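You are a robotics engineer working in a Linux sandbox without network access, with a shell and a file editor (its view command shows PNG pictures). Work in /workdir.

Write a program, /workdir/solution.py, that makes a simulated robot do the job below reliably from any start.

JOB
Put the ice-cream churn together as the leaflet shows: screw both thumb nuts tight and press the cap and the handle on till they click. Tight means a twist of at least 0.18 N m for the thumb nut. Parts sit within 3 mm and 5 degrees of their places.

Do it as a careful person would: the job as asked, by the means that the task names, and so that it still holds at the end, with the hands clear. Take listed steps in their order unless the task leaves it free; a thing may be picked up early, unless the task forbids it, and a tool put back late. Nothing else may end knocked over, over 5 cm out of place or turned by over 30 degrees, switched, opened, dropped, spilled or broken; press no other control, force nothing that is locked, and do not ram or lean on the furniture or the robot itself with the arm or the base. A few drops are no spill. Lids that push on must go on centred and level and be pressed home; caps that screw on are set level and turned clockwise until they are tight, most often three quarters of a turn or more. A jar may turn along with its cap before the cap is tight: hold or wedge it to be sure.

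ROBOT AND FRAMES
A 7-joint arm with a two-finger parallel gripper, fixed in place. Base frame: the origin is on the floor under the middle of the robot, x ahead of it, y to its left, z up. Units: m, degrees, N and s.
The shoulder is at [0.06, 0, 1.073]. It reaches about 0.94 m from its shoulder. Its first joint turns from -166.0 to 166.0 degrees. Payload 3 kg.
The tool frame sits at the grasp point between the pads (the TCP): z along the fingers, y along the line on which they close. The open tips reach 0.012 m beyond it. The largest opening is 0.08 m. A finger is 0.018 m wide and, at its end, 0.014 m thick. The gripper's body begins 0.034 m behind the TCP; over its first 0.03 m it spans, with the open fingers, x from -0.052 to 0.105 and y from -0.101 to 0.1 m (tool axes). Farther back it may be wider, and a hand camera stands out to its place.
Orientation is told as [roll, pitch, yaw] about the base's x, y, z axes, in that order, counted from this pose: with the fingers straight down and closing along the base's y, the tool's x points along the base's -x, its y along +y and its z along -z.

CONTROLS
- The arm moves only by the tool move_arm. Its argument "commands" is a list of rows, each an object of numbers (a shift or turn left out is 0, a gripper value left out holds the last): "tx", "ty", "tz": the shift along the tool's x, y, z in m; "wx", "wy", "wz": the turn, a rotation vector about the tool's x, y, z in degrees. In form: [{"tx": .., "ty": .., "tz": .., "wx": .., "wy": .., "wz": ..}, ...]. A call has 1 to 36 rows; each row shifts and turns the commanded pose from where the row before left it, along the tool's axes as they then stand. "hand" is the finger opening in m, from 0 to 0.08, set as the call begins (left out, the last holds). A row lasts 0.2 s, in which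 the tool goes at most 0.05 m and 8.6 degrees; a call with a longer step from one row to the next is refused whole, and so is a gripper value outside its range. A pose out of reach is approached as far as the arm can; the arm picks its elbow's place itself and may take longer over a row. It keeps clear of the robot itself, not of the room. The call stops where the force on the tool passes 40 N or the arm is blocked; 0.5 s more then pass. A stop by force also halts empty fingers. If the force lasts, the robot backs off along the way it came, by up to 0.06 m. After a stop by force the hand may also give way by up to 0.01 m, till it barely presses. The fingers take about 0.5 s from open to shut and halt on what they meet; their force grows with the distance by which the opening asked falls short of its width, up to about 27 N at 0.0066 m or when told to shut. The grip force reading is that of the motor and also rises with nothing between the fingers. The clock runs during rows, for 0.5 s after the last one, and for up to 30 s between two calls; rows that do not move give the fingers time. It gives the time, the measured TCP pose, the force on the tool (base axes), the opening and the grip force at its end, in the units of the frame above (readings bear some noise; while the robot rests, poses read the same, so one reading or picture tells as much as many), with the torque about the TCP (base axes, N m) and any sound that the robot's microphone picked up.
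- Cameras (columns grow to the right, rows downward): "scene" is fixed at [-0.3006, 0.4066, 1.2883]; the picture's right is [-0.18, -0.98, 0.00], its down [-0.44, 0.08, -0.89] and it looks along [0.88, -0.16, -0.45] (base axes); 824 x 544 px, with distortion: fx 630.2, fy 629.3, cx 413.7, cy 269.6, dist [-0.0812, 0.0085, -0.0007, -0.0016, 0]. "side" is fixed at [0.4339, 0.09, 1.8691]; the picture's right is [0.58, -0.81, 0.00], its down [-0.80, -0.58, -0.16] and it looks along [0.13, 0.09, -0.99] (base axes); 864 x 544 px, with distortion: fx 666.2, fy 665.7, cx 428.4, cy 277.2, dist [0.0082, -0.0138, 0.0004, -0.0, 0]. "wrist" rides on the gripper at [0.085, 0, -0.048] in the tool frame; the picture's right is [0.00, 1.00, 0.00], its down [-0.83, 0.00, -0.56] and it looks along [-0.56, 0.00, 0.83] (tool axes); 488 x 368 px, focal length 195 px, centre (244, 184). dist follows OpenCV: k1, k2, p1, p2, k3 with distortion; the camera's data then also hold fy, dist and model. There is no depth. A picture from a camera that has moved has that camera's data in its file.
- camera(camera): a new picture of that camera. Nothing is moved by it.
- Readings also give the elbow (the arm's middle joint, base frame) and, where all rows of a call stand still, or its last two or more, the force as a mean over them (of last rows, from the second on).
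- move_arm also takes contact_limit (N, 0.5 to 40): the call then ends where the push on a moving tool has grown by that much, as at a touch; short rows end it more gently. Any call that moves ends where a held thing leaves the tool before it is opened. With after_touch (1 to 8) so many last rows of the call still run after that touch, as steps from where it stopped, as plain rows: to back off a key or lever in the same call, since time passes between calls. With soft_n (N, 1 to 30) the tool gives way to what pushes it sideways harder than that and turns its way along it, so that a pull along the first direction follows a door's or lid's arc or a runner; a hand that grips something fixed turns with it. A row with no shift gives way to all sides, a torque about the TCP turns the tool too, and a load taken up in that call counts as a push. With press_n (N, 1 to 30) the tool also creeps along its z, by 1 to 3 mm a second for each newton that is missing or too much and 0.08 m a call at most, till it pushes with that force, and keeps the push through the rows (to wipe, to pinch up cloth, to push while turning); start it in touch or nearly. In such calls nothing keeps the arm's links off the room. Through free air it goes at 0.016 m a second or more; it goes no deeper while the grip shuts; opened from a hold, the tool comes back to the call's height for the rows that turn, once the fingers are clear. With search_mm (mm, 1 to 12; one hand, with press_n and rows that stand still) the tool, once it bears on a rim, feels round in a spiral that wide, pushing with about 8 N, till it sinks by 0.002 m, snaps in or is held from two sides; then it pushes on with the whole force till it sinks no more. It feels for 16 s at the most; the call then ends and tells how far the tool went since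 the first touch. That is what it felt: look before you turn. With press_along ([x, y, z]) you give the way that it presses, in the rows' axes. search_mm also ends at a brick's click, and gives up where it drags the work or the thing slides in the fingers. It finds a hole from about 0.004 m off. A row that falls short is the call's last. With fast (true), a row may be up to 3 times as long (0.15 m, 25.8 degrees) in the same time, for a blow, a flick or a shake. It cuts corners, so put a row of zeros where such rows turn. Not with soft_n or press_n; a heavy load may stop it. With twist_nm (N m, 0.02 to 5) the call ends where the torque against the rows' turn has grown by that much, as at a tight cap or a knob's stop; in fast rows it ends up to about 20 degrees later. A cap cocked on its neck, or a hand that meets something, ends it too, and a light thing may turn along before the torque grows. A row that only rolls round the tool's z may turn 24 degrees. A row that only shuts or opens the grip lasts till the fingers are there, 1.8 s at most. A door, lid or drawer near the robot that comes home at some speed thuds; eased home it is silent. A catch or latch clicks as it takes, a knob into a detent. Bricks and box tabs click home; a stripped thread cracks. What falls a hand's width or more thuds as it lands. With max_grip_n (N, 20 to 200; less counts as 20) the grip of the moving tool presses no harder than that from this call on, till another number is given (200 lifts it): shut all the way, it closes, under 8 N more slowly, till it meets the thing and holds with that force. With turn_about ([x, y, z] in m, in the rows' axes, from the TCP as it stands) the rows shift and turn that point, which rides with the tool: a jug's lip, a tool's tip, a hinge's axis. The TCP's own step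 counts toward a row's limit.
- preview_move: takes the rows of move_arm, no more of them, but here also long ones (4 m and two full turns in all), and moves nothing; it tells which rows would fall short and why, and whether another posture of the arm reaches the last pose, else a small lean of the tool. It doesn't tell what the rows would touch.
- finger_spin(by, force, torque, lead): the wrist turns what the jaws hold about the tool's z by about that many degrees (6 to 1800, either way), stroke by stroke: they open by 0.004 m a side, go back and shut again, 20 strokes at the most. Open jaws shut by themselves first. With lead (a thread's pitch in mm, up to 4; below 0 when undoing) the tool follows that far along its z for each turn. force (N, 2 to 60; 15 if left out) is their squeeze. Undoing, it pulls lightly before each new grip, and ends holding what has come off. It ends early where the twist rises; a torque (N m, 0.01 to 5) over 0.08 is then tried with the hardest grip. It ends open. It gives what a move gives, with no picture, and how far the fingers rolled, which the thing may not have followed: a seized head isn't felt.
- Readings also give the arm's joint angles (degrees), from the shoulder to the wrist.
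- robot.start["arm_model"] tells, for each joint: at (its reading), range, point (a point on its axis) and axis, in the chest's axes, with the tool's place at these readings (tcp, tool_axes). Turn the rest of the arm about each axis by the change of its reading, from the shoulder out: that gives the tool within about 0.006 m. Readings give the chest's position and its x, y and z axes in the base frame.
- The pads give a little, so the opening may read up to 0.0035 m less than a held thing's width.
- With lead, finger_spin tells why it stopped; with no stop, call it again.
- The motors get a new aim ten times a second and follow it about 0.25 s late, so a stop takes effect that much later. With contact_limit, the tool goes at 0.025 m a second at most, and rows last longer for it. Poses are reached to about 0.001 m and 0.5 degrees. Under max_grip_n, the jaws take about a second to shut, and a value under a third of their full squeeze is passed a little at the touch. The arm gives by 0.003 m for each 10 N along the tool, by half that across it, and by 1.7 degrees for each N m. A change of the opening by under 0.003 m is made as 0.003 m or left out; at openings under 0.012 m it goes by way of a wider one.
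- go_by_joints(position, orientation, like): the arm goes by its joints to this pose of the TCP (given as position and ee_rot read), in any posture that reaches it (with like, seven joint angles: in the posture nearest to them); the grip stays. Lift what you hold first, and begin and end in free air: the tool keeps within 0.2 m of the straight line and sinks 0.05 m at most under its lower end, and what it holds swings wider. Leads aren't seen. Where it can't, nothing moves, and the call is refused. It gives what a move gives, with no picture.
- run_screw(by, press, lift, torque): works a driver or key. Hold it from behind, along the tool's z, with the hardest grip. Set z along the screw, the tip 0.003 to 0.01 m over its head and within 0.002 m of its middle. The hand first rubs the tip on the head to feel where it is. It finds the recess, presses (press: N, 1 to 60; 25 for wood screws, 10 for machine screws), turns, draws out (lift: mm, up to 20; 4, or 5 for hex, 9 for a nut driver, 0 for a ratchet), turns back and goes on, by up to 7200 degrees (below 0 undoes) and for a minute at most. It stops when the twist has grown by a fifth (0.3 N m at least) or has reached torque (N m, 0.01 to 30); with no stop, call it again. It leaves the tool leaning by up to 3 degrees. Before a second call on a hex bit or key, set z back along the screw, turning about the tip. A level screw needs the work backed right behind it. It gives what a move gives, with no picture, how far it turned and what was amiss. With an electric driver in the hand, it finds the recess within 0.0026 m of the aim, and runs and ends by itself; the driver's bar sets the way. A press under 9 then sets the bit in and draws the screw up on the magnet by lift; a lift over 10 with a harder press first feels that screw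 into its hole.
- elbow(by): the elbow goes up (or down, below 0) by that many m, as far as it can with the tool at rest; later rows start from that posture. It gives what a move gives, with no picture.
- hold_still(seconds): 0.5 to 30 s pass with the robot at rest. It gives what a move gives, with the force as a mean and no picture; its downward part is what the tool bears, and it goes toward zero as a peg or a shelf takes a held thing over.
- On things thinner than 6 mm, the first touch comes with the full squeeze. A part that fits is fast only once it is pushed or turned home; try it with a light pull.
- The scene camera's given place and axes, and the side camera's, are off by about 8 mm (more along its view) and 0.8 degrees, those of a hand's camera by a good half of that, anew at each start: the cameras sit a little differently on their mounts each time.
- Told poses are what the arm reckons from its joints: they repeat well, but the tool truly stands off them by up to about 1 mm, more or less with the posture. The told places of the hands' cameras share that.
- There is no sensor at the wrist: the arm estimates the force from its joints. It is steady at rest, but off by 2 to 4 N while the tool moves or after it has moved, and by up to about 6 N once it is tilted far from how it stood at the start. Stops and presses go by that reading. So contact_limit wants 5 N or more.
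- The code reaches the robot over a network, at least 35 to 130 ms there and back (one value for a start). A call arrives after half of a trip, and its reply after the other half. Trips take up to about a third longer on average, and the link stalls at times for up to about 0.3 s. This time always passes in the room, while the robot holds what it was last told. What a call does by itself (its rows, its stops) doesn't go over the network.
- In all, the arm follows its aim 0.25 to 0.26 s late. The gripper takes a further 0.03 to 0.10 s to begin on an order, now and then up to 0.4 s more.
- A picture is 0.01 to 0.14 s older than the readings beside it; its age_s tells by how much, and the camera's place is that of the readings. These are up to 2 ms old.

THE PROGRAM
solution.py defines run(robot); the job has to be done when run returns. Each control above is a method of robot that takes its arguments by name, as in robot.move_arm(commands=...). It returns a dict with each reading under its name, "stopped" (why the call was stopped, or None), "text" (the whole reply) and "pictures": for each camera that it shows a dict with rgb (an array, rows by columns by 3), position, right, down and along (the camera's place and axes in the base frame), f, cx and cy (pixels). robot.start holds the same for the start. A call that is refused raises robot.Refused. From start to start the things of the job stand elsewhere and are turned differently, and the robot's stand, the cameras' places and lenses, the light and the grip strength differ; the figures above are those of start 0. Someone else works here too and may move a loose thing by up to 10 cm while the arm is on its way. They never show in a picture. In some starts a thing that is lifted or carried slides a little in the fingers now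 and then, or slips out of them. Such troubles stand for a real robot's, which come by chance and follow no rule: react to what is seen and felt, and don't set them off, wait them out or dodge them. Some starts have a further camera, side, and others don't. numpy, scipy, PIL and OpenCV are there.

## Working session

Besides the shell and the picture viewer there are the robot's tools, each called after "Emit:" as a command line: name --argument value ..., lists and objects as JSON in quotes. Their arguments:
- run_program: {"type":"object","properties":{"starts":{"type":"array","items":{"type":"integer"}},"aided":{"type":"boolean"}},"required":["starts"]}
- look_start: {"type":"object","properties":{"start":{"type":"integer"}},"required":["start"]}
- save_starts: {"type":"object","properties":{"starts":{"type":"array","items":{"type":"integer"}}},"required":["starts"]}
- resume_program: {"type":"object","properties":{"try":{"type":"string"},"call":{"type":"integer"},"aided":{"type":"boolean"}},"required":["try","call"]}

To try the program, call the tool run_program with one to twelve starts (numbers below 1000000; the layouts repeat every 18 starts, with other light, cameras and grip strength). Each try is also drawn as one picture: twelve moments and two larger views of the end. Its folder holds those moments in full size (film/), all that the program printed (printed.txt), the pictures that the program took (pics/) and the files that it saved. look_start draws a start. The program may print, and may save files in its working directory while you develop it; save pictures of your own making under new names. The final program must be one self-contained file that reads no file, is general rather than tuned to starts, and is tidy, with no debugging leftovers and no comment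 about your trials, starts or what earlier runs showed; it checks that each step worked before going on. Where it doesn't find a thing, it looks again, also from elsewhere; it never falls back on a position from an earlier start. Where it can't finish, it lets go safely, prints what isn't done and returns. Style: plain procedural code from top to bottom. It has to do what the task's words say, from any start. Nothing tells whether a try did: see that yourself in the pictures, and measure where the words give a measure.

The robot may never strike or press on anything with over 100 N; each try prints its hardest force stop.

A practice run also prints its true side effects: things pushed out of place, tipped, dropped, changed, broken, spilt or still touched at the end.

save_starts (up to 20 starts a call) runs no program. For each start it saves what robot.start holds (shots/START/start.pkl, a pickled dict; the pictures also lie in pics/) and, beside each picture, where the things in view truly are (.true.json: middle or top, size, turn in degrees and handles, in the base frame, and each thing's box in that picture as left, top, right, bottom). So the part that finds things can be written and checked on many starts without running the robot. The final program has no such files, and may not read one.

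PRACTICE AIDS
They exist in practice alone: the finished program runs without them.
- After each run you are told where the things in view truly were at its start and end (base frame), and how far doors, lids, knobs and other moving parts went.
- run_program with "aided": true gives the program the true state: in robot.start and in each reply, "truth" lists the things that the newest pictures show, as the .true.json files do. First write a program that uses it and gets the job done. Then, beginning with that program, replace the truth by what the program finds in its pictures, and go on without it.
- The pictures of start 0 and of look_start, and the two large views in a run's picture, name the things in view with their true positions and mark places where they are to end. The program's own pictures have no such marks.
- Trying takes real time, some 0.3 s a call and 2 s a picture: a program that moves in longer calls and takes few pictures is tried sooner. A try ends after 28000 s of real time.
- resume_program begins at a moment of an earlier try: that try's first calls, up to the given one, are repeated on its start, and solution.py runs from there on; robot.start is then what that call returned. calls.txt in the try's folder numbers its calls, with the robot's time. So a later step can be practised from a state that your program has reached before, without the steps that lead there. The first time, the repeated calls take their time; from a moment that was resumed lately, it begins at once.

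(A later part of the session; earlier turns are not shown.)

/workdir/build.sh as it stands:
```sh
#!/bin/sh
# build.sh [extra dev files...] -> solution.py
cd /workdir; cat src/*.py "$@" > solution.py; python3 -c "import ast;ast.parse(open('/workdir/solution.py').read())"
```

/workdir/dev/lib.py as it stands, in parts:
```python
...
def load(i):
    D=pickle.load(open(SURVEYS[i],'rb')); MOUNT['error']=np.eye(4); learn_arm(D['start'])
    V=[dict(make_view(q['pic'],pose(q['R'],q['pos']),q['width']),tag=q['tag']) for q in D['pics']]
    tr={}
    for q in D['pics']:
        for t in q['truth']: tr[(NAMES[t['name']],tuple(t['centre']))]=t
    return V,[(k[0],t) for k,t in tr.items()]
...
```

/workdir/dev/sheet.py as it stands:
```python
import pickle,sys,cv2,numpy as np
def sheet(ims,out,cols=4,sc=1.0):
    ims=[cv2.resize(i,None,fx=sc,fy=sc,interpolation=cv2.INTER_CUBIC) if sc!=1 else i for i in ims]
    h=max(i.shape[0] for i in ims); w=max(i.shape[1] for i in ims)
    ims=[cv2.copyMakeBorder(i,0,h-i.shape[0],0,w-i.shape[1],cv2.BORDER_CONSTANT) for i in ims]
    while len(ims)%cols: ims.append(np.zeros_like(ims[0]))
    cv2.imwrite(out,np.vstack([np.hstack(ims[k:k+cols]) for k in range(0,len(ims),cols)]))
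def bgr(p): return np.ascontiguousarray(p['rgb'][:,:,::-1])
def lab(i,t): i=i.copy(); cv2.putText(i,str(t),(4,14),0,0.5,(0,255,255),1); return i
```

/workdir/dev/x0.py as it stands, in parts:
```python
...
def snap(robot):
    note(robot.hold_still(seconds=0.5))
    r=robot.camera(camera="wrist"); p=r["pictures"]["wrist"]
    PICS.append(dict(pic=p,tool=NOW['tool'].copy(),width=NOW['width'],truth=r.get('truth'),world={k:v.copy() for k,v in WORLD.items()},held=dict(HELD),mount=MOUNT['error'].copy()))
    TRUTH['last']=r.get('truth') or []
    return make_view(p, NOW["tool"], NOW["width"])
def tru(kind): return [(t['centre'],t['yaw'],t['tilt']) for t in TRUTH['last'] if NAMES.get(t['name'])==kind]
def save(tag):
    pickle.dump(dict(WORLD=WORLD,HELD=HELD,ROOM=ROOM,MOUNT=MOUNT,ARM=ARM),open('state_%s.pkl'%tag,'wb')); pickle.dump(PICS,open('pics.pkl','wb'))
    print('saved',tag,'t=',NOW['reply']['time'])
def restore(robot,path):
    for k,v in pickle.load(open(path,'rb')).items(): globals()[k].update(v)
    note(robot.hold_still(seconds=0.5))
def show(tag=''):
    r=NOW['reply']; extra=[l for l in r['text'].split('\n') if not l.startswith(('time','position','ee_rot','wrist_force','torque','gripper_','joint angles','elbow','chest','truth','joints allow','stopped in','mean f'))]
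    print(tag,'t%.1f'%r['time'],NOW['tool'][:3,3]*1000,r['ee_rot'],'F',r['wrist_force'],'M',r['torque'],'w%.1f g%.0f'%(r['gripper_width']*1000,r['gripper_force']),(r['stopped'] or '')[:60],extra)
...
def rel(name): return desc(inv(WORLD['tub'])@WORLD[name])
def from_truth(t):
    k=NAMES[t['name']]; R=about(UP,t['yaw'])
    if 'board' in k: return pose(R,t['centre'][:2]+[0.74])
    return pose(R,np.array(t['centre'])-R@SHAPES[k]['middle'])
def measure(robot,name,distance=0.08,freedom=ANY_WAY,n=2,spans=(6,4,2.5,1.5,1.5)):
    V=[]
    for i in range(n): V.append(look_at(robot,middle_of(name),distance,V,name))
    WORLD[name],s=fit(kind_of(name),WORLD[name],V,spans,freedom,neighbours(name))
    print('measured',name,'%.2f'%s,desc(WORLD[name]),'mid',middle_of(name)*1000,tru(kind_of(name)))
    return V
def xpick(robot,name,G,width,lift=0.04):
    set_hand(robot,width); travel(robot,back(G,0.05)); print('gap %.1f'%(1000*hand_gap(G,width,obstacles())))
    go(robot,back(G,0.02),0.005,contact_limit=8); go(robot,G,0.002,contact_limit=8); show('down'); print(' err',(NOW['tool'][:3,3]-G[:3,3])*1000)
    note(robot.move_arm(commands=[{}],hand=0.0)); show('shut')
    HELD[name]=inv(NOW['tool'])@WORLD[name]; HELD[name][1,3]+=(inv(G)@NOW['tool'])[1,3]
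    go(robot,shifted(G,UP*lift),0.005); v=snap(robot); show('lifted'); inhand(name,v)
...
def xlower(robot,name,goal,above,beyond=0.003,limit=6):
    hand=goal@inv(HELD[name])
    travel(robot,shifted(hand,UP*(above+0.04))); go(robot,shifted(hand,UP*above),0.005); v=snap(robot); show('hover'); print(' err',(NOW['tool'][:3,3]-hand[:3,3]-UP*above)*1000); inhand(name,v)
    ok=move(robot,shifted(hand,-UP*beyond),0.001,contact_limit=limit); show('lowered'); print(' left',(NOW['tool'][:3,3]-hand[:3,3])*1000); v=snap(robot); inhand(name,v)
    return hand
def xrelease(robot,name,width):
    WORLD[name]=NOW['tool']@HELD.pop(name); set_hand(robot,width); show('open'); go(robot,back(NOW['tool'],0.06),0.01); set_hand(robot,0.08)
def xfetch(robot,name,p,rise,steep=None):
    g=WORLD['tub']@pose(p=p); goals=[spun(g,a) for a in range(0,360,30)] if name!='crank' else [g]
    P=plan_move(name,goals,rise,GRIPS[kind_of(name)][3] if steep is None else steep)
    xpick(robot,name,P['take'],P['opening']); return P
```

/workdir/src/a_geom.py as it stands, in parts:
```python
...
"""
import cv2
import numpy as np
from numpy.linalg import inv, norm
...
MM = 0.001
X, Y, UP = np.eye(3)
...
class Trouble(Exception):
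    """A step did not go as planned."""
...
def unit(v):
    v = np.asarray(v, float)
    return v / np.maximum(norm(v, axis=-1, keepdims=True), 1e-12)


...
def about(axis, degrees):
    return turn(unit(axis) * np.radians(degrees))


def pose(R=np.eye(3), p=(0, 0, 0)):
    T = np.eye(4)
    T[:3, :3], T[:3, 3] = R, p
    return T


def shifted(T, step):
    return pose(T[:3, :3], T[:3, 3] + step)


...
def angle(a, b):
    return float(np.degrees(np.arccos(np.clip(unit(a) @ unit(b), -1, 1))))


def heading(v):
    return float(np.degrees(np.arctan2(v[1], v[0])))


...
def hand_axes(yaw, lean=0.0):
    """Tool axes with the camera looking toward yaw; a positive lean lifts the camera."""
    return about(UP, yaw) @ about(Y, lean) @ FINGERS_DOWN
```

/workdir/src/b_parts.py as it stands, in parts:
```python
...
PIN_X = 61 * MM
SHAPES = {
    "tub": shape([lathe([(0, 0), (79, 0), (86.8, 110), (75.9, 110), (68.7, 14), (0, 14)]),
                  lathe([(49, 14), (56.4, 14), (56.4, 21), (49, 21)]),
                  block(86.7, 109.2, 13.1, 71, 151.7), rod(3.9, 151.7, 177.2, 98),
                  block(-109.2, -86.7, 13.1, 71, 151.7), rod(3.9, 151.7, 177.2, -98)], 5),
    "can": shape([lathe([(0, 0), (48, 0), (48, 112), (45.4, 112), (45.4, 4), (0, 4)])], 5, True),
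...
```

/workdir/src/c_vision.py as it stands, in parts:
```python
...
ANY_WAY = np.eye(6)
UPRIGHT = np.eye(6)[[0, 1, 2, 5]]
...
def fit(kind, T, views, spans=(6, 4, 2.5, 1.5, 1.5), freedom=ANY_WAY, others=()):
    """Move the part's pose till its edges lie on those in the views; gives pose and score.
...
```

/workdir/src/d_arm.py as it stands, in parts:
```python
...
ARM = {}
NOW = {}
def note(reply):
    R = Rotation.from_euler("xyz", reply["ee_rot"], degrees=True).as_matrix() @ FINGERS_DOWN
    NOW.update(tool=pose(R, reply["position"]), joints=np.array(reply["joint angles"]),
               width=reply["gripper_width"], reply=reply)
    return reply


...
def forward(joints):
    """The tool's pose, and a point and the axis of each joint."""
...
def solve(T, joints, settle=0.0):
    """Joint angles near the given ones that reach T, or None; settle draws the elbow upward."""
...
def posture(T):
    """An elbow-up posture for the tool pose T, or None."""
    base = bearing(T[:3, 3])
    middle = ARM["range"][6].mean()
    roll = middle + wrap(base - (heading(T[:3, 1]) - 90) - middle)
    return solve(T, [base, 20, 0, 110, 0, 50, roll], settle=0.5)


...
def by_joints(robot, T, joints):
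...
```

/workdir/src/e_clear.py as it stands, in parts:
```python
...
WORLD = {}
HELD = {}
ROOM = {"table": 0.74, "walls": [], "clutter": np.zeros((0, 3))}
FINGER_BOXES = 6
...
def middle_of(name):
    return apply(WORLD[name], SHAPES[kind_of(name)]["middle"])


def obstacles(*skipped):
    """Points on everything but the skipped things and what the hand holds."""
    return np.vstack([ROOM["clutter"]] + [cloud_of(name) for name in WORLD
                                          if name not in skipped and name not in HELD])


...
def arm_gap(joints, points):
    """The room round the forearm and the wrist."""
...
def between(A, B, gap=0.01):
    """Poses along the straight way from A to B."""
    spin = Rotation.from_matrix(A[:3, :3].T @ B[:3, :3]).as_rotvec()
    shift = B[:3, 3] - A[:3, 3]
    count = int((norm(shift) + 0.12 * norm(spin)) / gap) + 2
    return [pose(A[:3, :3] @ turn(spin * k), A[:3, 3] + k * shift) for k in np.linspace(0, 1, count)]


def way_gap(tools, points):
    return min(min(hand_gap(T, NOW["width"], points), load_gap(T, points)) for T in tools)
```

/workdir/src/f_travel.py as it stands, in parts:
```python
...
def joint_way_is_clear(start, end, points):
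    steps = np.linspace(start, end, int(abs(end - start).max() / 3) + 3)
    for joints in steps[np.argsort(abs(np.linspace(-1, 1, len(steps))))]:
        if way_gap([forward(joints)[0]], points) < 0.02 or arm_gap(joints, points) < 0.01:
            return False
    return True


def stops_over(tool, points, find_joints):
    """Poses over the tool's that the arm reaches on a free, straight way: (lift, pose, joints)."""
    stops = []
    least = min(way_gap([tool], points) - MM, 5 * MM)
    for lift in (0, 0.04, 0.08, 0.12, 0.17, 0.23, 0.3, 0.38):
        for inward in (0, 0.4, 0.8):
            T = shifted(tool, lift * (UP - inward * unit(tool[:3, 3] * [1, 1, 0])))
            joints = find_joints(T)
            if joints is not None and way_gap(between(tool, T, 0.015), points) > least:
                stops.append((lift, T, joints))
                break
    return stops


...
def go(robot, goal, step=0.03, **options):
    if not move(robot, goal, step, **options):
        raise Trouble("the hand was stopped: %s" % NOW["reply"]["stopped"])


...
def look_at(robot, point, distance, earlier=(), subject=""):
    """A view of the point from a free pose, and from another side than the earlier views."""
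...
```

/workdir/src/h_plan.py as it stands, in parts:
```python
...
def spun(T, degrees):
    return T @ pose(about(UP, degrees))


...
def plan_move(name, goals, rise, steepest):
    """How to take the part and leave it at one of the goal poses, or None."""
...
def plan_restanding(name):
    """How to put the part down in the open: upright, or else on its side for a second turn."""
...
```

```bash
cd /workdir && cat > dev/x3.py <<'EOF'
def run(robot):
    restore(robot,'/workdir/runs/013_start7/state_k.pkl')
    print([robot.hold_still(seconds=0.5)['torque'][2] for i in range(10)])
    for tq in (0.25,0.3,0.35,0.4,0.5,0.7):
        r=note(robot.finger_spin(by=90,force=60,torque=tq,lead=1.25)); snap(robot)
        print(tq,r['time'],r['fingers rolled'],r['strokes'],r['stopped'],r['text'].split('\n')[15:],tru('nut')[0],tru('tub')[0][:2])
    for tq in (0.15,0.2,0.25,0.3,0.4,0.5):
        note(robot.move_arm(commands=[{}],hand=0.04)); T=NOW['tool'].copy(); go(robot,pose(hand_axes(130),T[:3,3]))
        note(robot.move_arm(commands=[{}],hand=0.0))
        r=note(robot.move_arm(commands=[dict(wz=3)]*14,twist_nm=tq)); snap(robot)
        print('man',tq,r['ee_rot'],r['torque'],r['gripper_width'],(r['stopped'] or '')[:70],tru('nut')[0],tru('tub')[0][:2])
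EOF
./build.sh dev/x0.py dev/x3.py
```

```text
(no output)
```

Emit:
resume_program --try "013_start7" --call 253 --aided true

```text
start 7: the program ran to its end; ended at 717 s after 65 calls; force stops 0; side effects: churn nut1 is still touched; picture: runs/017_start7/film.png
truly, at the start (base frame, m): churn tub middle [0.562, 0.396, 0.829], turned -54.0 degrees; churn can middle [0.465, 0.214, 0.796], turned 94.0 degrees; churn dasher middle [0.345, 0.633, 0.843], turned -48.0 degrees; can lid middle [0.261, 0.423, 0.764], turned -113.0 degrees; churn bridge middle [0.846, 0.244, 0.753], turned 21.0 degrees; white bush middle [0.778, 0.106, 0.76], turned -45.0 degrees; red crank middle [0.585, 0.141, 0.765], turned 46.0 degrees; thumb nut middle [0.686, 0.266, 0.758], turned -165.0 degrees; thumb nut middle [0.766, 0.309, 0.748], turned -67.0 degrees; shaft cap middle [0.764, -0.002, 0.748], turned 79.0 degrees; crank handle middle [0.694, 0.029, 0.762], turned 27.0 degrees; dasher board middle [0.32, 0.55, 0.752], turned -48.0 degrees
truly, at the end (base frame, m): churn tub middle [0.566, 0.396, 0.829], turned -55.0 degrees; churn can middle [0.566, 0.397, 0.81], turned -120.0 degrees; churn dasher middle [0.567, 0.396, 0.851], turned -55.0 degrees; can lid middle [0.566, 0.396, 0.872], turned -114.0 degrees; churn bridge middle [0.567, 0.396, 0.898], turned -55.0 degrees; white bush middle [0.778, 0.106, 0.76], turned -45.0 degrees; red crank middle [0.585, 0.141, 0.765], turned 46.0 degrees; thumb nut middle [0.622, 0.315, 0.912], turned 118.0 degrees; thumb nut middle [0.766, 0.309, 0.748], turned -67.0 degrees; shaft cap middle [0.764, -0.002, 0.748], turned 79.0 degrees; crank handle middle [0.694, 0.029, 0.762], turned 27.0 degrees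; crank board middle [0.707, 0.134, 0.75], turned -45.0 degrees; leaflet middle [0.767, 0.607, 0.873], turned -31.0 degrees; dasher board middle [0.32, 0.55, 0.752], turned -48.0 degrees
[-0.08, -0.09, -0.07, -0.09, -0.07, -0.07, -0.08, -0.07, -0.04, -0.08]
0.25 586.4 12.0 2 the twist at the wrist rose to the torque asked for [] ([0.622, 0.317, 0.912], 127.0, 0) ([0.565, 0.396, 0.829], -54.0)
0.3 606.8 2.0 2 the twist at the wrist rose to the torque asked for [] ([0.623, 0.317, 0.912], 123.0, 0) ([0.565, 0.396, 0.829], -54.0)
0.35 620.1 1.0 2 the twist at the wrist rose to the torque asked for [] ([0.623, 0.317, 0.912], 122.0, 0) ([0.565, 0.396, 0.829], -54.0)
0.4 644.2 90.0 3 None [] ([0.622, 0.316, 0.912], 120.0, 0) ([0.565, 0.395, 0.829], -54.0)
0.5 668.5 90.0 2 None [] ([0.623, 0.317, 0.912], 120.0, 0) ([0.566, 0.396, 0.829], -54.0)
0.7 684.5 90.0 2 None [] ([0.622, 0.315, 0.912], 118.0, 0) ([0.566, 0.396, 0.829], -55.0)
man 0.15 [-0.1, 0.4, -128.6] [-0.15, -0.27, -0.17] 0.0273  ([0.622, 0.315, 0.912], 118.0, 0) ([0.566, 0.396, 0.829], -55.0)
man 0.2 [-0.1, 0.4, -128.7] [-0.05, -0.15, -0.13] 0.0273  ([0.622, 0.315, 0.912], 118.0, 0) ([0.566, 0.396, 0.829], -55.0)
man 0.25 [-0.1, 0.4, -128.6] [0.14, -0.14, -0.15] 0.0273  ([0.622, 0.315, 0.912], 118.0, 0) ([0.566, 0.396, 0.829], -55.0)
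man 0.3 [-0.1, 0.4, -128.7] [-0.06, -0.3, -0.09] 0.0273  ([0.622, 0.315, 0.912], 118.0, 0) ([0.566, 0.396, 0.829], -55.0)
man 0.4 [-0.1, 0.4, -128.3] [0.27, 0.12, -0.12] 0.0273  ([0.622, 0.315, 0.912], 118.0, 0) ([0.566, 0.396, 0.829], -55.0)
man 0.5 [-0.1, 0.4, -128.4] [0.07, -0.23, -0.13] 0.0273  ([0.622, 0.315, 0.912], 118.0, 0) ([0.566, 0.396, 0.829], -55.0)
```

```bash
cd /workdir
cat > dev/x2.py <<'EOF'
def run(robot):
    restore(robot,'/workdir/runs/013_start7/state_k.pkl')
    xrelease(robot,'nut 1',0.045); save('l')
    n='nut 2'
    measure(robot,n,0.06,ANY_WAY)
    P=plan_restanding(n); xpick(robot,n,P['take'],P['opening'])
    xlower(robot,n,P['goal'],0.01,0.003); xrelease(robot,n,P['release'])
    measure(robot,n,0.06,ANY_WAY); save('m')
    measure(robot,'tub',0.17,UPRIGHT)
    P=xfetch(robot,n,[-0.098,0,0.1637],0.03)
    xlower(robot,n,P['goal'],0.022,0.0)
    for i in range(3):
        r=note(robot.finger_spin(by=1080,force=60,torque=0.3,lead=1.25)); show('spin')
        if r['stopped']: break
    snap(robot); print(tru('nut'),tru('tub'))
    xrelease(robot,n,0.045); 
    measure(robot,'tub',0.17,UPRIGHT); measure(robot,'dasher',0.06,ANY_WAY); save('n')
    measure(robot,'bush',0.06,ANY_WAY)
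    P=xfetch(robot,'bush',[0,0,0.1533],0.06)
    xlower(robot,'bush',P['goal'],0.056,0.002); save('o')
    xrelease(robot,'bush',P['release']); measure(robot,'bush',0.08,ANY_WAY); print(rel('bush')); save('p')
EOF
./build.sh dev/x0.py dev/x2.py
```

```text
(no output)
```

Emit:
resume_program --try "014_start7" --call 257 --aided true

```text
start 7: the program ran to its end; ended at 949 s after 129 calls; force stops 0; side effects: none; picture: runs/018_start7/film.png
truly, at the start (base frame, m): churn tub middle [0.562, 0.396, 0.829], turned -54.0 degrees; churn can middle [0.465, 0.214, 0.796], turned 94.0 degrees; churn dasher middle [0.345, 0.633, 0.843], turned -48.0 degrees; can lid middle [0.261, 0.423, 0.764], turned -113.0 degrees; churn bridge middle [0.846, 0.244, 0.753], turned 21.0 degrees; white bush middle [0.778, 0.106, 0.76], turned -45.0 degrees; red crank middle [0.585, 0.141, 0.765], turned 46.0 degrees; thumb nut middle [0.686, 0.266, 0.758], turned -165.0 degrees; thumb nut middle [0.766, 0.309, 0.748], turned -67.0 degrees; shaft cap middle [0.764, -0.002, 0.748], turned 79.0 degrees; crank handle middle [0.694, 0.029, 0.762], turned 27.0 degrees; dasher board middle [0.32, 0.55, 0.752], turned -48.0 degrees
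truly, at the end (base frame, m): churn tub middle [0.563, 0.397, 0.829], turned -54.0 degrees; churn can middle [0.563, 0.398, 0.81], turned -119.0 degrees; churn dasher middle [0.563, 0.398, 0.851], turned -54.0 degrees; can lid middle [0.563, 0.398, 0.872], turned -113.0 degrees; churn bridge middle [0.564, 0.397, 0.898], turned -54.0 degrees; white bush middle [0.564, 0.398, 0.904], turned -108.0 degrees; red crank middle [0.585, 0.141, 0.765], turned 46.0 degrees; thumb nut middle [0.621, 0.318, 0.912], turned 128.0 degrees; thumb nut middle [0.506, 0.476, 0.912], turned -3.0 degrees; shaft cap middle [0.764, -0.002, 0.748], turned 79.0 degrees; crank handle middle [0.694, 0.029, 0.762], turned 27.0 degrees; leaflet middle [0.767, 0.607, 0.873], turned -31.0 degrees; dasher board middle [0.32, 0.55, 0.752], turned -48.0 degrees; crank board middle [0.707, 0.134, 0.75], turned -45.0 degrees
-53.8] F [0.5, 0.7, 0.0] M [-0.11, 0.04, -0.1] w41.9 g0  ['fingers rolled: 900.0', 'strokes: 6']
spin t807.4 [505.2 477.2 919.3] [0.0, -0.4, -54.3] F [-0.5, 1.7, -0.3] M [-0.24, 0.0, -0.13] w41.9 g0  ['fingers rolled: 900.0', 'strokes: 6']
spin t852.9 [505.6 476.6 917.5] [-0.1, 0.5, 100.5] F [-0.7, 2.1, 0.4] M [-0.21, -0.08, -0.09] w41.9 g0 the twist at the wrist rose to the torque asked for ['fingers rolled: 364.0', 'strokes: 5', 'stopped: the twist at the wrist rose to the torque asked for']
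[([0.621, 0.318, 0.912], 128.0, 0), ([0.506, 0.476, 0.912], -3.0, 0)] [([0.563, 0.397, 0.829], -54.0, 0)]
open t855.4 [505.6 476.6 917.5] [-0.1, 0.5, 100.5] F [-0.8, 2.2, 0.3] M [-0.22, -0.1, -0.08] w44.7 g0  []
measured tub 0.54 [563.04 398.22 741.35] tilt 0.0 hd 0.0 yaw -53.6 mid [563.04 398.22 829.95] [([0.563, 0.397, 0.829], -54.0, 0)]
measured dasher 0.57 [562.93 398.67 759.28] tilt 0.1 hd -119.4 yaw -51.3 mid [562.86 398.55 851.78] [([0.563, 0.398, 0.851], -54.0, 0)]
saved n t= 884.6
measured bush 0.77 [777.54 106.52 752.21] tilt 0.4 hd 10.1 yaw -45.1 mid [777.61 106.54 762.71] [([0.778, 0.106, 0.76], -45.0, 0)]
gap 8.0
down t908.8 [778. 106. 778.] [-0.2, 0.5, 10.1] F [-0.7, 1.4, 0.2] M [-0.08, -0.06, 0.03] w43.7 g0  []
 err [ 0.29 -0.55  0.79]
shut t910.3 [778.1 106.2 778.1] [0.2, 0.4, 10.1] F [-0.2, 1.2, 0.3] M [-0.14, 0.0, -0.04] w26.8 g29  []
lifted t913.6 [777.6 106.7 816.9] [0.2, 0.4, 10.1] F [-0.5, 0.6, -0.3] M [0.0, -0.11, -0.28] w26.8 g29  []
 in hand 0.60 d(tool) [-0.53  0.21  0.19] rot [0.8  0.03 2.59] mid [777.66 106.92 801.32] [([0.777, 0.106, 0.799], -45.0, 1)]
hover t921.3 [563.3 397.9 976.5] [0.4, -0.2, -53.6] F [0.4, 1.3, 0.0] M [-0.1, 0.05, -0.09] w26.8 g29  []
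 err [ 0.07 -0.07 -0.04]
 in hand 0.56 d(tool) [ 0.06 -0.17  0.54] rot [0.66 0.4  0.71] mid [563.02 398.1  960.57] [([0.563, 0.397, 0.959], -108.0, 1)]
lowered t934.5 [563.8 398.1 922.2] [0.0, 0.2, -53.6] F [-0.5, 1.8, 1.0] M [-0.19, -0.1, -0.14] w26.8 g29 stopped in row 22: the force on the tool changed by as much  []
 left [0.57 0.13 1.66]
 in hand 0.42 d(tool) [-0.79 -0.13  0.95] rot [ 1.05 -0.85 -0.09] mid [563.9  397.66 905.86] [([0.564, 0.398, 0.905], -108.0, 1)]
saved o t= 935.6
open t936.7 [562.9 398.3 922.2] [0.0, 0.2, -53.6] F [-1.4, 2.0, 0.6] M [-0.16, -0.17, -0.15] w43.7 g0  []
measured bush 0.69 [563.19 398.46 895.86] tilt 0.6 hd 73.1 yaw -58.0 mid [563.22 398.56 906.36] [([0.564, 0.398, 0.904], -108.0, 0)]
[ -0.11   0.26 154.51] tilt 0.6 hd 126.7 yaw -4.4
saved p t= 949.1
```

```bash
cd /workdir && cat > dev/x2.py <<'EOF'
def run(robot):
    restore(robot,'/workdir/runs/018_start7/state_p.pkl')
    measure(robot,'dasher',0.14,ANY_WAY); print(rel('dasher'))
    measure(robot,'crank',0.07,ANY_WAY,spans=(20,12,6,4,2.5,1.5,1.5))
    P=xfetch(robot,'crank',[0,0,0.175],0.04)
    xlower(robot,'crank',P['goal'],0.033,0.002); save('q')
    xrelease(robot,'crank',P['release']); measure(robot,'crank',0.08,ANY_WAY); print(rel('crank')); save('r')
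    measure(robot,'cap',0.05,ANY_WAY)
    P=xfetch(robot,'cap',[0,0,0.194],0.02)
    h=xlower(robot,'cap',P['goal'],0.014,0.002); save('s')
    for f in (8,14,20,28):
        note(robot.move_arm(commands=[{}]*8,press_n=f)); show('press %d'%f); snap(robot); print(tru('cap'))
    xrelease(robot,'cap',P['release']); measure(robot,'cap',0.06,ANY_WAY); print(rel('cap')); save('t')
EOF
sed -i "s/    return pose(R,np.array(t\['centre'\])-R@SHAPES\[k\]\['middle'\])/    return pose(R,np.array(t['centre'])-R@SHAPES[k]['middle'])/" dev/x0.py
./build.sh dev/x0.py dev/x2.py; tail -1 runs/018_start7/calls.txt
```

```text
386 949.2 s camera
```

Emit:
resume_program --try "018_start7" --call 386 --aided true

```text
start 7: the program crashed; ended at 1023 s after 48 calls; force stops 0; side effects: none; picture: runs/019_start7/film.png
truly, at the start (base frame, m): churn tub middle [0.562, 0.396, 0.829], turned -54.0 degrees; churn can middle [0.465, 0.214, 0.796], turned 94.0 degrees; churn dasher middle [0.345, 0.633, 0.843], turned -48.0 degrees; can lid middle [0.261, 0.423, 0.764], turned -113.0 degrees; churn bridge middle [0.846, 0.244, 0.753], turned 21.0 degrees; white bush middle [0.778, 0.106, 0.76], turned -45.0 degrees; red crank middle [0.585, 0.141, 0.765], turned 46.0 degrees; thumb nut middle [0.686, 0.266, 0.758], turned -165.0 degrees; thumb nut middle [0.766, 0.309, 0.748], turned -67.0 degrees; shaft cap middle [0.764, -0.002, 0.748], turned 79.0 degrees; crank handle middle [0.694, 0.029, 0.762], turned 27.0 degrees; dasher board middle [0.32, 0.55, 0.752], turned -48.0 degrees
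truly, at the end (base frame, m): churn tub middle [0.563, 0.397, 0.829], turned -54.0 degrees; churn can middle [0.563, 0.398, 0.81], turned -119.0 degrees; churn dasher middle [0.564, 0.397, 0.851], turned -54.0 degrees; can lid middle [0.563, 0.398, 0.872], turned -113.0 degrees; churn bridge middle [0.564, 0.397, 0.898], turned -54.0 degrees; white bush middle [0.564, 0.398, 0.904], turned -108.0 degrees; red crank middle [0.581, 0.373, 0.929], turned -54.0 degrees; thumb nut middle [0.621, 0.318, 0.912], turned 128.0 degrees; thumb nut middle [0.506, 0.476, 0.912], turned -3.0 degrees; shaft cap middle [0.764, -0.002, 0.748], turned 79.0 degrees; crank handle middle [0.694, 0.029, 0.762], turned 27.0 degrees; crank board middle [0.707, 0.134, 0.75], turned -45.0 degrees
measured dasher 0.58 [567.28 401.9  759.31] tilt 1.8 hd -145.0 yaw -51.5 mid [564.89 400.22 851.77] [([0.563, 0.398, 0.851], -54.0, 0)]
[-0.44  5.59 17.97] tilt 1.8 hd -91.4 yaw 2.1
measured crank 0.60 [564.15 121.25 751.37] tilt 0.5 hd -12.9 yaw 46.3 mid [584.6  142.47 766.03] [([0.585, 0.141, 0.765], 46.0, 0)]
gap 3.2
down t979.4 [564.7 121.7 764.9] [0.6, 0.4, 46.2] F [0.1, 1.0, 0.6] M [-0.08, 0.09, 0.0] w39.8 g0  []
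 err [ 0.42  0.48 -0.47]
shut t980.5 [564.8 121.7 764.9] [0.6, 0.4, 46.2] F [0.0, 1.3, 0.8] M [-0.08, 0.09, 0.01] w23.9 g30  []
lifted t984.0 [563.7 120.9 805.3] [0.6, 0.4, 46.2] F [0.3, 1.3, -1.9] M [-0.12, 0.05, -0.1] w23.9 g28  []
 in hand 0.58 d(tool) [-3.04  0.03  0.7 ] rot [ 0.37 -1.42 -0.11] mid [585.61 143.85 805.7 ] [([0.584, 0.141, 0.805], 46.0, 0)]
hover t993.6 [563.1 398.4 963.3] [0.1, -0.1, -53.8] F [-0.1, 0.0, 0.4] M [0.01, -0.02, -0.03] w23.9 g29  []
 err [-0.37  0.75  0.42]
 in hand 0.62 d(tool) [-1.77 -0.41  0.87] rot [0.4  0.   0.23] mid [580.8  373.61 963.8 ] [([0.58, 0.374, 0.963], -54.0, 1)]
lowered t1002.1 [563.9 397.  930. ] [0.1, -0.1, -53.3] F [0.5, 1.0, 1.3] M [-0.14, 0.04, -0.02] w23.9 g29 stopped in row 36: the force on the tool changed by as much  []
 left [ 0.43 -0.65  0.12]
 in hand 0.54 d(tool) [-1.19 -0.38  0.22] rot [ 0.76 -0.01  0.56] mid [581.49 372.95 931.16] [([0.581, 0.373, 0.93], -54.0, 1)]
saved q t= 1003.2
open t1004.4 [563.9 397.1 929.9] [0.1, -0.1, -53.3] F [0.5, 1.2, 0.8] M [-0.15, 0.05, 0.0] w39.8 g0  []
measured crank 0.65 [563.25 397.64 917.5 ] tilt 2.0 hd -48.4 yaw -53.3 mid [581.15 373.69 931.27] [([0.581, 0.373, 0.929], -54.0, 3)]
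[  0.59  -0.18 176.16] tilt 2.0 hd 5.2 yaw 0.3
saved r t= 1018.4
Traceback (most recent call last):
  File "solution.py", line 954, in run
    measure(robot,'cap',0.05,ANY_WAY)
    ~~~~~~~^^^^^^^^^^^^^^^^^^^^^^^^^^
  File "solution.py", line 923, in measure
    for i in range(n): V.append(look_at(robot,middle_of(name),distance,V,name))
                                ~~~~~~~^^^^^^^^^^^^^^^^^^^^^^^^^^^^^^^^^^^^^^^
  File "solution.py", line 736, in look_at
    travel(robot, best)
    ~~~~~~^^^^^^^^^^^^^
  File "solution.py", line 669, in travel
    raise Trouble("no free way was found")
<run_path>.Trouble: no free way was found
```

```bash
cd /workdir/dev && cat > t_dbg.py <<'EOF'
from lib import *
S=pickle.load(open('/workdir/runs/019_start7/state_r.pkl','rb'))
for k,v in S.items(): globals()[k].update(v)
P=pickle.load(open('/workdir/runs/019_start7/pics.pkl','rb'))
NOW.update(tool=P[-1]['tool'],width=0.08,joints=posture(P[-1]['tool']))
def desc(T): return '%s ztilt %.0f yaw %.0f camz %.2f'%(T[:3,3]*1000,angle(-T[:3,2],UP),heading(T[:3,1])-90,T[2,0])
def travel(robot,goal):
    points=obstacles(); print(desc(NOW['tool']),desc(goal),NOW['joints'],posture(goal))
    ups = stops_over(NOW['tool'], points, lambda T: solve(T, NOW["joints"])); downs = stops_over(goal, points, posture)
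    print([u[0] for u in ups],[d[0] for d in downs])
    for d in downs:
        st=np.linspace(ups[2][2],d[2],12); print(np.array([way_gap([forward(q)[0]],points) for q in st])*1000,np.array([arm_gap(q,points) for q in st])*1000)
def snap(r): pass
look_at(None,middle_of('cap'),0.05,[], 'cap')
EOF
python3 t_dbg.py
```

```text
Traceback (most recent call last):
  File "/workdir/src/d_arm.py", line 93, in by_joints
    reply = robot.go_by_joints(position=T[:3, 3].tolist(), orientation=rpy.tolist(),
            ^^^^^^^^^^^^^^^^^^
AttributeError: 'NoneType' object has no attribute 'go_by_joints'

During handling of the above exception, another exception occurred:

Traceback (most recent call last):
  File "/workdir/dev/t_dbg.py", line 14, in <module>
    look_at(None,middle_of('cap'),0.05,[], 'cap')
    ~~~~~~~^^^^^^^^^^^^^^^^^^^^^^^^^^^^^^^^^^^^^^
  File "/workdir/src/f_travel.py", line 119, in look_at
    travel(robot, best)
    ~~~~~~^^^^^^^^^^^^^
  File "/workdir/src/f_travel.py", line 49, in travel
    if not by_joints(robot, B, end):
           ~~~~~~~~~^^^^^^^^^^^^^^^
  File "/workdir/src/d_arm.py", line 95, in by_joints
    except robot.Refused:
           ^^^^^^^^^^^^^
AttributeError: 'NoneType' object has no attribute 'Refused'
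```

```bash
cd /workdir && python3 - <<'EOF'
s=open('dev/x0.py').read()
s=s.replace("ARM=ARM),open","ARM=ARM,NOW={k:v for k,v in NOW.items() if k!='reply'}),open")
s+='''
def run(robot):
    try: xrun(robot)
    finally: save('end')
'''
open('dev/x0.py','w').write(s)
EOF
cat > dev/x2.py <<'EOF'
def xrun(robot):
    restore(robot,'/workdir/runs/019_start7/state_r.pkl'); print(NOW['joints'])
    measure(robot,'cap',0.05,ANY_WAY)
    P=xfetch(robot,'cap',[0,0,0.194],0.02)
    h=xlower(robot,'cap',P['goal'],0.014,0.002); save('s')
    for f in (8,14,20,28):
        note(robot.move_arm(commands=[{}]*8,press_n=f)); show('press %d'%f); snap(robot); print(tru('cap'))
    xrelease(robot,'cap',P['release']); measure(robot,'cap',0.06,ANY_WAY); print(rel('cap')); save('t')
EOF
./build.sh dev/x0.py dev/x2.py; tail -8 runs/019_start7/calls.txt
```

```text
427 1016.5 s go_by_joints
428 1017.3 s move_arm
429 1018.4 s hold_still
430 1018.5 s camera
431 1020.7 s go_by_joints
432 1021.6 s move_arm
433 1022.7 s hold_still
434 1022.8 s camera
```

Emit:
resume_program --try "019_start7" --call 434 --aided true

```text
start 7: the program crashed; ended at 1026 s after 4 calls; force stops 0; side effects: none; picture: runs/020_start7/film.png
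truly, at the start (base frame, m): churn tub middle [0.562, 0.396, 0.829], turned -54.0 degrees; churn can middle [0.465, 0.214, 0.796], turned 94.0 degrees; churn dasher middle [0.345, 0.633, 0.843], turned -48.0 degrees; can lid middle [0.261, 0.423, 0.764], turned -113.0 degrees; churn bridge middle [0.846, 0.244, 0.753], turned 21.0 degrees; white bush middle [0.778, 0.106, 0.76], turned -45.0 degrees; red crank middle [0.585, 0.141, 0.765], turned 46.0 degrees; thumb nut middle [0.686, 0.266, 0.758], turned -165.0 degrees; thumb nut middle [0.766, 0.309, 0.748], turned -67.0 degrees; shaft cap middle [0.764, -0.002, 0.748], turned 79.0 degrees; crank handle middle [0.694, 0.029, 0.762], turned 27.0 degrees; dasher board middle [0.32, 0.55, 0.752], turned -48.0 degrees
truly, at the end (base frame, m): churn tub middle [0.563, 0.397, 0.829], turned -54.0 degrees; churn can middle [0.563, 0.398, 0.81], turned -119.0 degrees; churn dasher middle [0.564, 0.397, 0.851], turned -54.0 degrees; can lid middle [0.563, 0.398, 0.872], turned -113.0 degrees; churn bridge middle [0.564, 0.397, 0.898], turned -54.0 degrees; white bush middle [0.564, 0.398, 0.904], turned -108.0 degrees; red crank middle [0.581, 0.373, 0.929], turned -54.0 degrees; thumb nut middle [0.621, 0.318, 0.912], turned 128.0 degrees; thumb nut middle [0.506, 0.476, 0.912], turned -3.0 degrees; shaft cap middle [0.764, -0.002, 0.748], turned 79.0 degrees; crank handle middle [0.694, 0.029, 0.762], turned 27.0 degrees; crank board middle [0.707, 0.134, 0.75], turned -45.0 degrees
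[  -1.1   47.8    1.1   88.2   -1.1   44.  -179.3]
saved end t= 1025.9
Traceback (most recent call last):
  File "solution.py", line 949, in run
    try: xrun(robot)
         ~~~~^^^^^^^
  File "solution.py", line 953, in xrun
    measure(robot,'cap',0.05,ANY_WAY)
    ~~~~~~~^^^^^^^^^^^^^^^^^^^^^^^^^^
  File "solution.py", line 923, in measure
    for i in range(n): V.append(look_at(robot,middle_of(name),distance,V,name))
                                ~~~~~~~^^^^^^^^^^^^^^^^^^^^^^^^^^^^^^^^^^^^^^^
  File "solution.py", line 736, in look_at
    travel(robot, best)
    ~~~~~~^^^^^^^^^^^^^
  File "solution.py", line 669, in travel
    raise Trouble("no free way was found")
<run_path>.Trouble: no free way was found
```

```bash
cd /workdir && python3 - <<'EOF'
s=open('src/f_travel.py').read()
a=s.index('def stops_over'); b=s.index('def go(')
s=s[:a]+'''def way_out(tool, lift, inward, points):
    """The pose over the tool's, drawn toward the middle of the work, if the way there is free."""
    toward = unit((ROOM["middle"] - tool[:3, 3]) * [1, 1, 0])
    T = shifted(tool, lift * (UP + inward * toward))
    least = min(way_gap([tool], points) - MM, 5 * MM)
    return T if way_gap(between(tool, T, 0.015), points) > least else None


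def travel(robot, goal):
    """Bring the tool to goal: straight where that is free, else up, across and down."""
    points, here = obstacles(), NOW["tool"]
    joints = posture(goal)
    if joints is None or way_gap([goal], points) < 2 * MM:
        raise Trouble("a pose is out of reach")
    if abs(joints - NOW["joints"]).max() < 25 and way_gap(between(here, goal), points) > 0.01:
        return go(robot, goal)

    @cache
    def stop(at_goal, lift, inward):
        T = way_out(goal if at_goal else here, lift, inward, points)
        return T, None if T is None else posture(T) if at_goal else solve(T, NOW["joints"])

    exits = [(0, 0), *product((0.04, 0.08, 0.13, 0.2, 0.28, 0.38), (0, 0.5, 1))]
    for up, down in sorted(product(exits, exits), key=lambda w: sum(h * (1 + k) for h, k in w)):
        (A, start), (B, end) = stop(False, *up), stop(True, *down)
        if start is not None and end is not None and joint_way_is_clear(start, end, points):
            if up[0]:
                go(robot, A)
            if not by_joints(robot, B, end):
                raise Trouble("the arm was stopped on its way")
            return go(robot, goal)
    raise Trouble("no free way was found")


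'''+s[b:]
open('src/f_travel.py','w').write(s)
s=open('src/a_geom.py').read()
s=s.replace("import cv2\n","from functools import cache\nfrom itertools import product\n\nimport cv2\n")
open('src/a_geom.py','w').write(s)
s=open('src/e_clear.py').read()
s=s.replace('"clutter": np.zeros((0, 3))}','"clutter": np.zeros((0, 3)), "middle": 0.45 * X}')
open('src/e_clear.py','w').write(s)
EOF
sed -i "s/print(NOW\['joints'\])/ROOM['middle']=WORLD['tub'][:3,3]*0.8/" dev/x2.py; ./build.sh dev/x0.py dev/x2.py
```

```text
(no output)
```

Emit:
resume_program --try "019_start7" --call 434 --aided true

```text
start 7: the program ran to its end; ended at 1084 s after 46 calls; force stops 0; side effects: none; picture: runs/021_start7/film.png
truly, at the start (base frame, m): churn tub middle [0.562, 0.396, 0.829], turned -54.0 degrees; churn can middle [0.465, 0.214, 0.796], turned 94.0 degrees; churn dasher middle [0.345, 0.633, 0.843], turned -48.0 degrees; can lid middle [0.261, 0.423, 0.764], turned -113.0 degrees; churn bridge middle [0.846, 0.244, 0.753], turned 21.0 degrees; white bush middle [0.778, 0.106, 0.76], turned -45.0 degrees; red crank middle [0.585, 0.141, 0.765], turned 46.0 degrees; thumb nut middle [0.686, 0.266, 0.758], turned -165.0 degrees; thumb nut middle [0.766, 0.309, 0.748], turned -67.0 degrees; shaft cap middle [0.764, -0.002, 0.748], turned 79.0 degrees; crank handle middle [0.694, 0.029, 0.762], turned 27.0 degrees; dasher board middle [0.32, 0.55, 0.752], turned -48.0 degrees
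truly, at the end (base frame, m): churn tub middle [0.564, 0.397, 0.829], turned -54.0 degrees; churn can middle [0.563, 0.398, 0.81], turned -119.0 degrees; churn dasher middle [0.564, 0.398, 0.851], turned -55.0 degrees; can lid middle [0.564, 0.398, 0.872], turned -113.0 degrees; churn bridge middle [0.564, 0.397, 0.898], turned -54.0 degrees; white bush middle [0.564, 0.398, 0.904], turned -108.0 degrees; red crank middle [0.582, 0.373, 0.929], turned -55.0 degrees; thumb nut middle [0.621, 0.318, 0.912], turned 128.0 degrees; thumb nut middle [0.506, 0.476, 0.912], turned -3.0 degrees; shaft cap middle [0.565, 0.398, 0.943], turned 155.0 degrees; crank handle middle [0.694, 0.029, 0.762], turned 27.0 degrees; leaflet middle [0.767, 0.607, 0.873], turned -31.0 degrees; dasher board middle [0.32, 0.55, 0.752], turned -48.0 degrees; crank board middle [0.707, 0.134, 0.75], turned -45.0 degrees
measured cap 0.60 [764.46  -1.46 742.08] tilt 0.6 hd -133.9 yaw 86.3 mid [764.39  -1.49 750.58] [([0.764, -0.002, 0.748], 79.0, 0)]
gap 3.7
down t1042.3 [765.   -1.2 756.9] [0.7, 0.1, -43.9] F [-0.7, 0.3, 0.3] M [0.01, 0.01, -0.17] w35.1 g0  []
 err [0.65 0.37 0.82]
shut t1043.3 [765.   -1.2 757. ] [0.7, 0.1, -43.9] F [-0.9, 0.3, 0.3] M [0.01, -0.02, -0.15] w18.7 g29  []
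lifted t1046.6 [764.3  -1.3 795.6] [0.7, 0.1, -43.9] F [-1.1, 0.3, 0.9] M [0.03, -0.04, -0.2] w18.7 g29  []
 in hand 0.60 d(tool) [-0.86 -0.31  0.36] rot [ 1.46  1.43 20.15] mid [764.58  -1.95 788.83] [([0.764, -0.002, 0.788], 78.0, 0)]
hover t1053.3 [563.3 398.3 963.5] [-0.1, 0.3, 36.4] F [0.2, 0.2, -0.2] M [0.09, 0.13, 0.06] w18.7 g29  []
 err [ 0.09 -0.05 -0.75]
 in hand 0.58 d(tool) [-0.07  0.23 -0.67] rot [ 1.07  0.19 15.54] mid [563.07 398.35 957.76] [([0.564, 0.398, 0.956], 159.0, 1)]
lowered t1057.2 [563.4 398.3 951.7] [0.3, -0.2, 36.4] F [0.0, 0.8, 3.9] M [0.12, 0.04, -0.04] w18.7 g30  []
 left [ 0.19 -0.05  1.45]
 in hand 0.61 d(tool) [-0.01  0.38 -0.64] rot [0.49 0.84 9.  ] mid [563.14 398.29 945.94] [([0.564, 0.398, 0.944], 159.0, 0)]
saved s t= 1058.4
press 8 t1060.7 [563.6 398.3 951.5] [0.3, -0.3, 36.4] F [0.1, 0.6, 7.9] M [0.17, 0.01, -0.12] w18.7 g29  []
[([0.564, 0.398, 0.944], 159.0, 0)]
press 14 t1064.2 [564.2 398.6 950.7] [0.3, -0.5, 36.4] F [-0.2, 1.4, 13.5] M [0.02, -0.04, -0.1] w18.7 g29  ['heard: snap']
[([0.565, 0.399, 0.943], 158.0, 0)]
press 20 t1067.6 [564.7 398.9 950.3] [0.3, -0.7, 36.4] F [-1.8, -0.2, 19.8] M [0.03, -0.04, -0.1] w18.7 g29  []
[([0.565, 0.399, 0.943], 158.0, 1)]
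press 28 t1071.1 [564.9 399.1 948.5] [0.2, -1.0, 36.4] F [-1.1, 0.1, 27.1] M [-0.05, 0.01, -0.12] w18.7 g29  []
[([0.565, 0.399, 0.943], 155.0, 1)]
open t1073.9 [565.6 399.5 947.7] [0.2, -0.9, 36.4] F [-1.1, 1.8, 0.4] M [-0.12, -0.04, -0.16] w35.6 g0  []
measured cap 0.63 [564.44 397.97 936.64] tilt 1.9 hd 30.6 yaw -47.5 mid [564.71 398.09 945.13] [([0.565, 0.398, 0.943], 155.0, 1)]
[  1.03   0.97 195.29] tilt 1.9 hd 84.1 yaw 6.1
saved t t= 1083.9
saved end t= 1083.9
```

```bash
cd /workdir
cat > dev/x2.py <<'EOF'
def xrun(robot):
    restore(robot,'/workdir/runs/021_start7/state_t.pkl')
    measure(robot,'crank',0.08,ANY_WAY); print(rel('crank'))
    WORLD['handle']=pose(about(UP,27)@about(Y,86),[0.694,0.029,0.762])@pose(p=-SHAPES['handle']['middle'])
    V=measure(robot,'handle',0.06,ANY_WAY)
    T=WORLD['handle']; m=SHAPES['handle']['middle']; print('flipped',fit('handle',T@pose(p=m)@pose(about(X,180))@pose(p=-m),V)[1])
    g=WORLD['crank']@pose(p=[PIN_X,0,0.0096]); g=pose(np.eye(3),g[:3,3])
    P=plan_move('handle',[spun(g,a) for a in range(0,360,30)],0.03,75); xpick(robot,'handle',P['take'],P['opening'])
    h=xlower(robot,'handle',P['goal'],0.026,0.002); save('u')
    for f in (8,14,20,28):
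        r=note(robot.move_arm(commands=[{}]*8,press_n=f,press_along=(-UP@NOW['tool'][:3,:3]).tolist())); show('press %d'%f); snap(robot); print(tru('handle'),tru('crank'))
        if 'snap' in r['text']: print(r.keys()); break
    xrelease(robot,'handle',P['release']); measure(robot,'handle',0.06,ANY_WAY); print(rel('handle')); save('v')
    measure(robot,'crank',0.08,ANY_WAY); print(rel('crank'))
EOF
./build.sh dev/x0.py dev/x2.py; tail -1 runs/021_start7/calls.txt
```

```text
480 1084.0 s camera
```

Emit:
resume_program --try "021_start7" --call 480 --aided true

```text
start 7: the program ran to its end; ended at 1173 s after 64 calls; force stops 0; side effects: none; picture: runs/022_start7/film.png
truly, at the start (base frame, m): churn tub middle [0.562, 0.396, 0.829], turned -54.0 degrees; churn can middle [0.465, 0.214, 0.796], turned 94.0 degrees; churn dasher middle [0.345, 0.633, 0.843], turned -48.0 degrees; can lid middle [0.261, 0.423, 0.764], turned -113.0 degrees; churn bridge middle [0.846, 0.244, 0.753], turned 21.0 degrees; white bush middle [0.778, 0.106, 0.76], turned -45.0 degrees; red crank middle [0.585, 0.141, 0.765], turned 46.0 degrees; thumb nut middle [0.686, 0.266, 0.758], turned -165.0 degrees; thumb nut middle [0.766, 0.309, 0.748], turned -67.0 degrees; shaft cap middle [0.764, -0.002, 0.748], turned 79.0 degrees; crank handle middle [0.694, 0.029, 0.762], turned 27.0 degrees; dasher board middle [0.32, 0.55, 0.752], turned -48.0 degrees
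truly, at the end (base frame, m): churn tub middle [0.564, 0.398, 0.829], turned -53.0 degrees; churn can middle [0.564, 0.399, 0.81], turned -118.0 degrees; churn dasher middle [0.564, 0.398, 0.851], turned -73.0 degrees; can lid middle [0.564, 0.398, 0.872], turned -108.0 degrees; churn bridge middle [0.565, 0.398, 0.898], turned -53.0 degrees; white bush middle [0.564, 0.398, 0.904], turned -92.0 degrees; red crank middle [0.574, 0.369, 0.929], turned -73.0 degrees; thumb nut middle [0.622, 0.32, 0.912], turned 128.0 degrees; thumb nut middle [0.506, 0.477, 0.912], turned -2.0 degrees; shaft cap middle [0.565, 0.397, 0.942], turned 140.0 degrees; crank handle middle [0.672, 0.013, 0.762], turned 116.0 degrees; leaflet middle [0.767, 0.607, 0.873], turned -31.0 degrees; crank board middle [0.707, 0.134, 0.75], turned -45.0 degrees; dasher board middle [0.32, 0.55, 0.752], turned -48.0 degrees
95 176.62] tilt 3.0 hd 0.9 yaw -1.1
measured handle 0.06 [675.36  19.14 761.57] tilt 98.4 hd 30.5 yaw -70.5 mid [694.03  30.13 758.38] [([0.694, 0.029, 0.762], 27.0, 86)]
flipped 0.07762040189242753
gap 1.5
down t1112.7 [706.1  37.4 765.9] [0.0, 23.3, 30.5] F [-0.3, 1.4, 1.7] M [0.05, 0.03, -0.11] w42.1 g0  []
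 err [ 0.2   0.28 -0.02]
shut t1113.7 [706.1  37.3 765.9] [-0.1, 23.3, 30.5] F [-0.2, 1.3, 1.6] M [0.07, 0.05, -0.09] w0.0 g22  []
lifted t1117.3 [705.4  36.8 805.1] [0.2, 23.7, 30.6] F [0.9, 0.8, 0.1] M [-0.04, 0.11, -0.13] w0.0 g21  []
 in hand 0.12 d(tool) [-1.99  5.    5.94] rot [-13.42  12.45 -15.78] mid [690.2   33.73 791.46] [([0.672, 0.013, 0.762], 116.0, 86)]
hover t1125.2 [604.4 340.7 984.8] [-0.4, -75.3, 120.2] F [-1.7, 1.1, 1.4] M [-0.34, 0.12, -0.29] w0.0 g21  []
 err [ 0.17  0.42 -0.21]
 in hand 0.17 d(tool) [ 4.31 -3.14 -2.09] rot [ -1.69 -22.06   3.7 ] mid [603.93 347.83 968.41] [([0.672, 0.013, 0.762], 116.0, 86)]
lowered t1131.6 [604.2 340.1 957.4] [-0.5, -75.3, 120.8] F [-1.4, 1.9, 0.1] M [-0.15, 0.23, -0.28] w0.0 g21  []
 left [-0.03 -0.18 -1.61]
 in hand 0.10 d(tool) [ 6.89 -2.92 -4.98] rot [-5.86  5.69  7.6 ] mid [605.24 344.14 939.35] [([0.672, 0.013, 0.762], 116.0, 86)]
saved u t= 1132.7
press 8 t1135.0 [604.4 339.9 953. ] [-1.1, -75.4, 121.4] F [-1.8, 2.2, 7.7] M [-0.17, 0.2, -0.22] w0.0 g21  []
[([0.672, 0.013, 0.762], 116.0, 86)] [([0.583, 0.373, 0.928], -54.0, 5)]
press 14 t1138.5 [605.5 339.8 952. ] [-1.8, -75.6, 122.1] F [-1.0, 0.9, 14.0] M [-0.2, 0.17, -0.32] w0.0 g21  []
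[([0.672, 0.013, 0.762], 116.0, 86)] [([0.583, 0.372, 0.928], -54.0, 6)]
press 20 t1141.9 [604.2 342.1 949.5] [-1.7, -75.7, 122.0] F [-1.5, 2.9, 19.5] M [-0.09, 0.23, -0.48] w0.0 g21  []
[([0.672, 0.013, 0.762], 116.0, 86)] [([0.581, 0.369, 0.927], -59.0, 8)]
press 28 t1145.4 [604.4 341.8 948.8] [-2.4, -75.9, 122.7] F [-4.1, -0.7, 31.6] M [0.04, 0.59, -0.21] w0.0 g21  []
[([0.672, 0.013, 0.762], 116.0, 86)] [([0.581, 0.369, 0.927], -58.0, 9)]
open t1148.9 [604.1 345.  952.5] [-2.0, -76.2, 122.4] F [-2.4, 0.9, 3.2] M [-0.25, 0.16, -0.42] w41.9 g0  []
measured handle 0.20 [597.16 350.98 915.39] tilt 3.4 hd 77.4 yaw 125.6 mid [597.45 352.26 937.25] [([0.672, 0.013, 0.762], 116.0, 86)]
[ 58.27  -0.6  174.04] tilt 3.4 hd 130.9 yaw 179.1
saved v t= 1162.5
measured crank 0.31 [565.37 395.78 916.78] tilt 12.7 hd 122.0 yaw -60.4 mid [577.79 373.59 937.68] [([0.574, 0.369, 0.929], -73.0, 3)]
[  3.35   0.42 175.44] tilt 12.7 hd 175.6 yaw -6.9
saved end t= 1172.8
```

```bash
cd /workdir/dev && cat > t_dbg.py <<'EOF'
from lib import *
ims=[]
for i in (0,1,3,4,8,12):
    V,tr=load(i); S=[v for v in V if v['tag']=='survey']
    ims+= [lab(bgr(v)[:290],i) for v in (S[0],S[2],S[3])]
sheet(ims,'/workdir/v/t.png',3)
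EOF
python3 t_dbg.py
```

```text
(no output)
```

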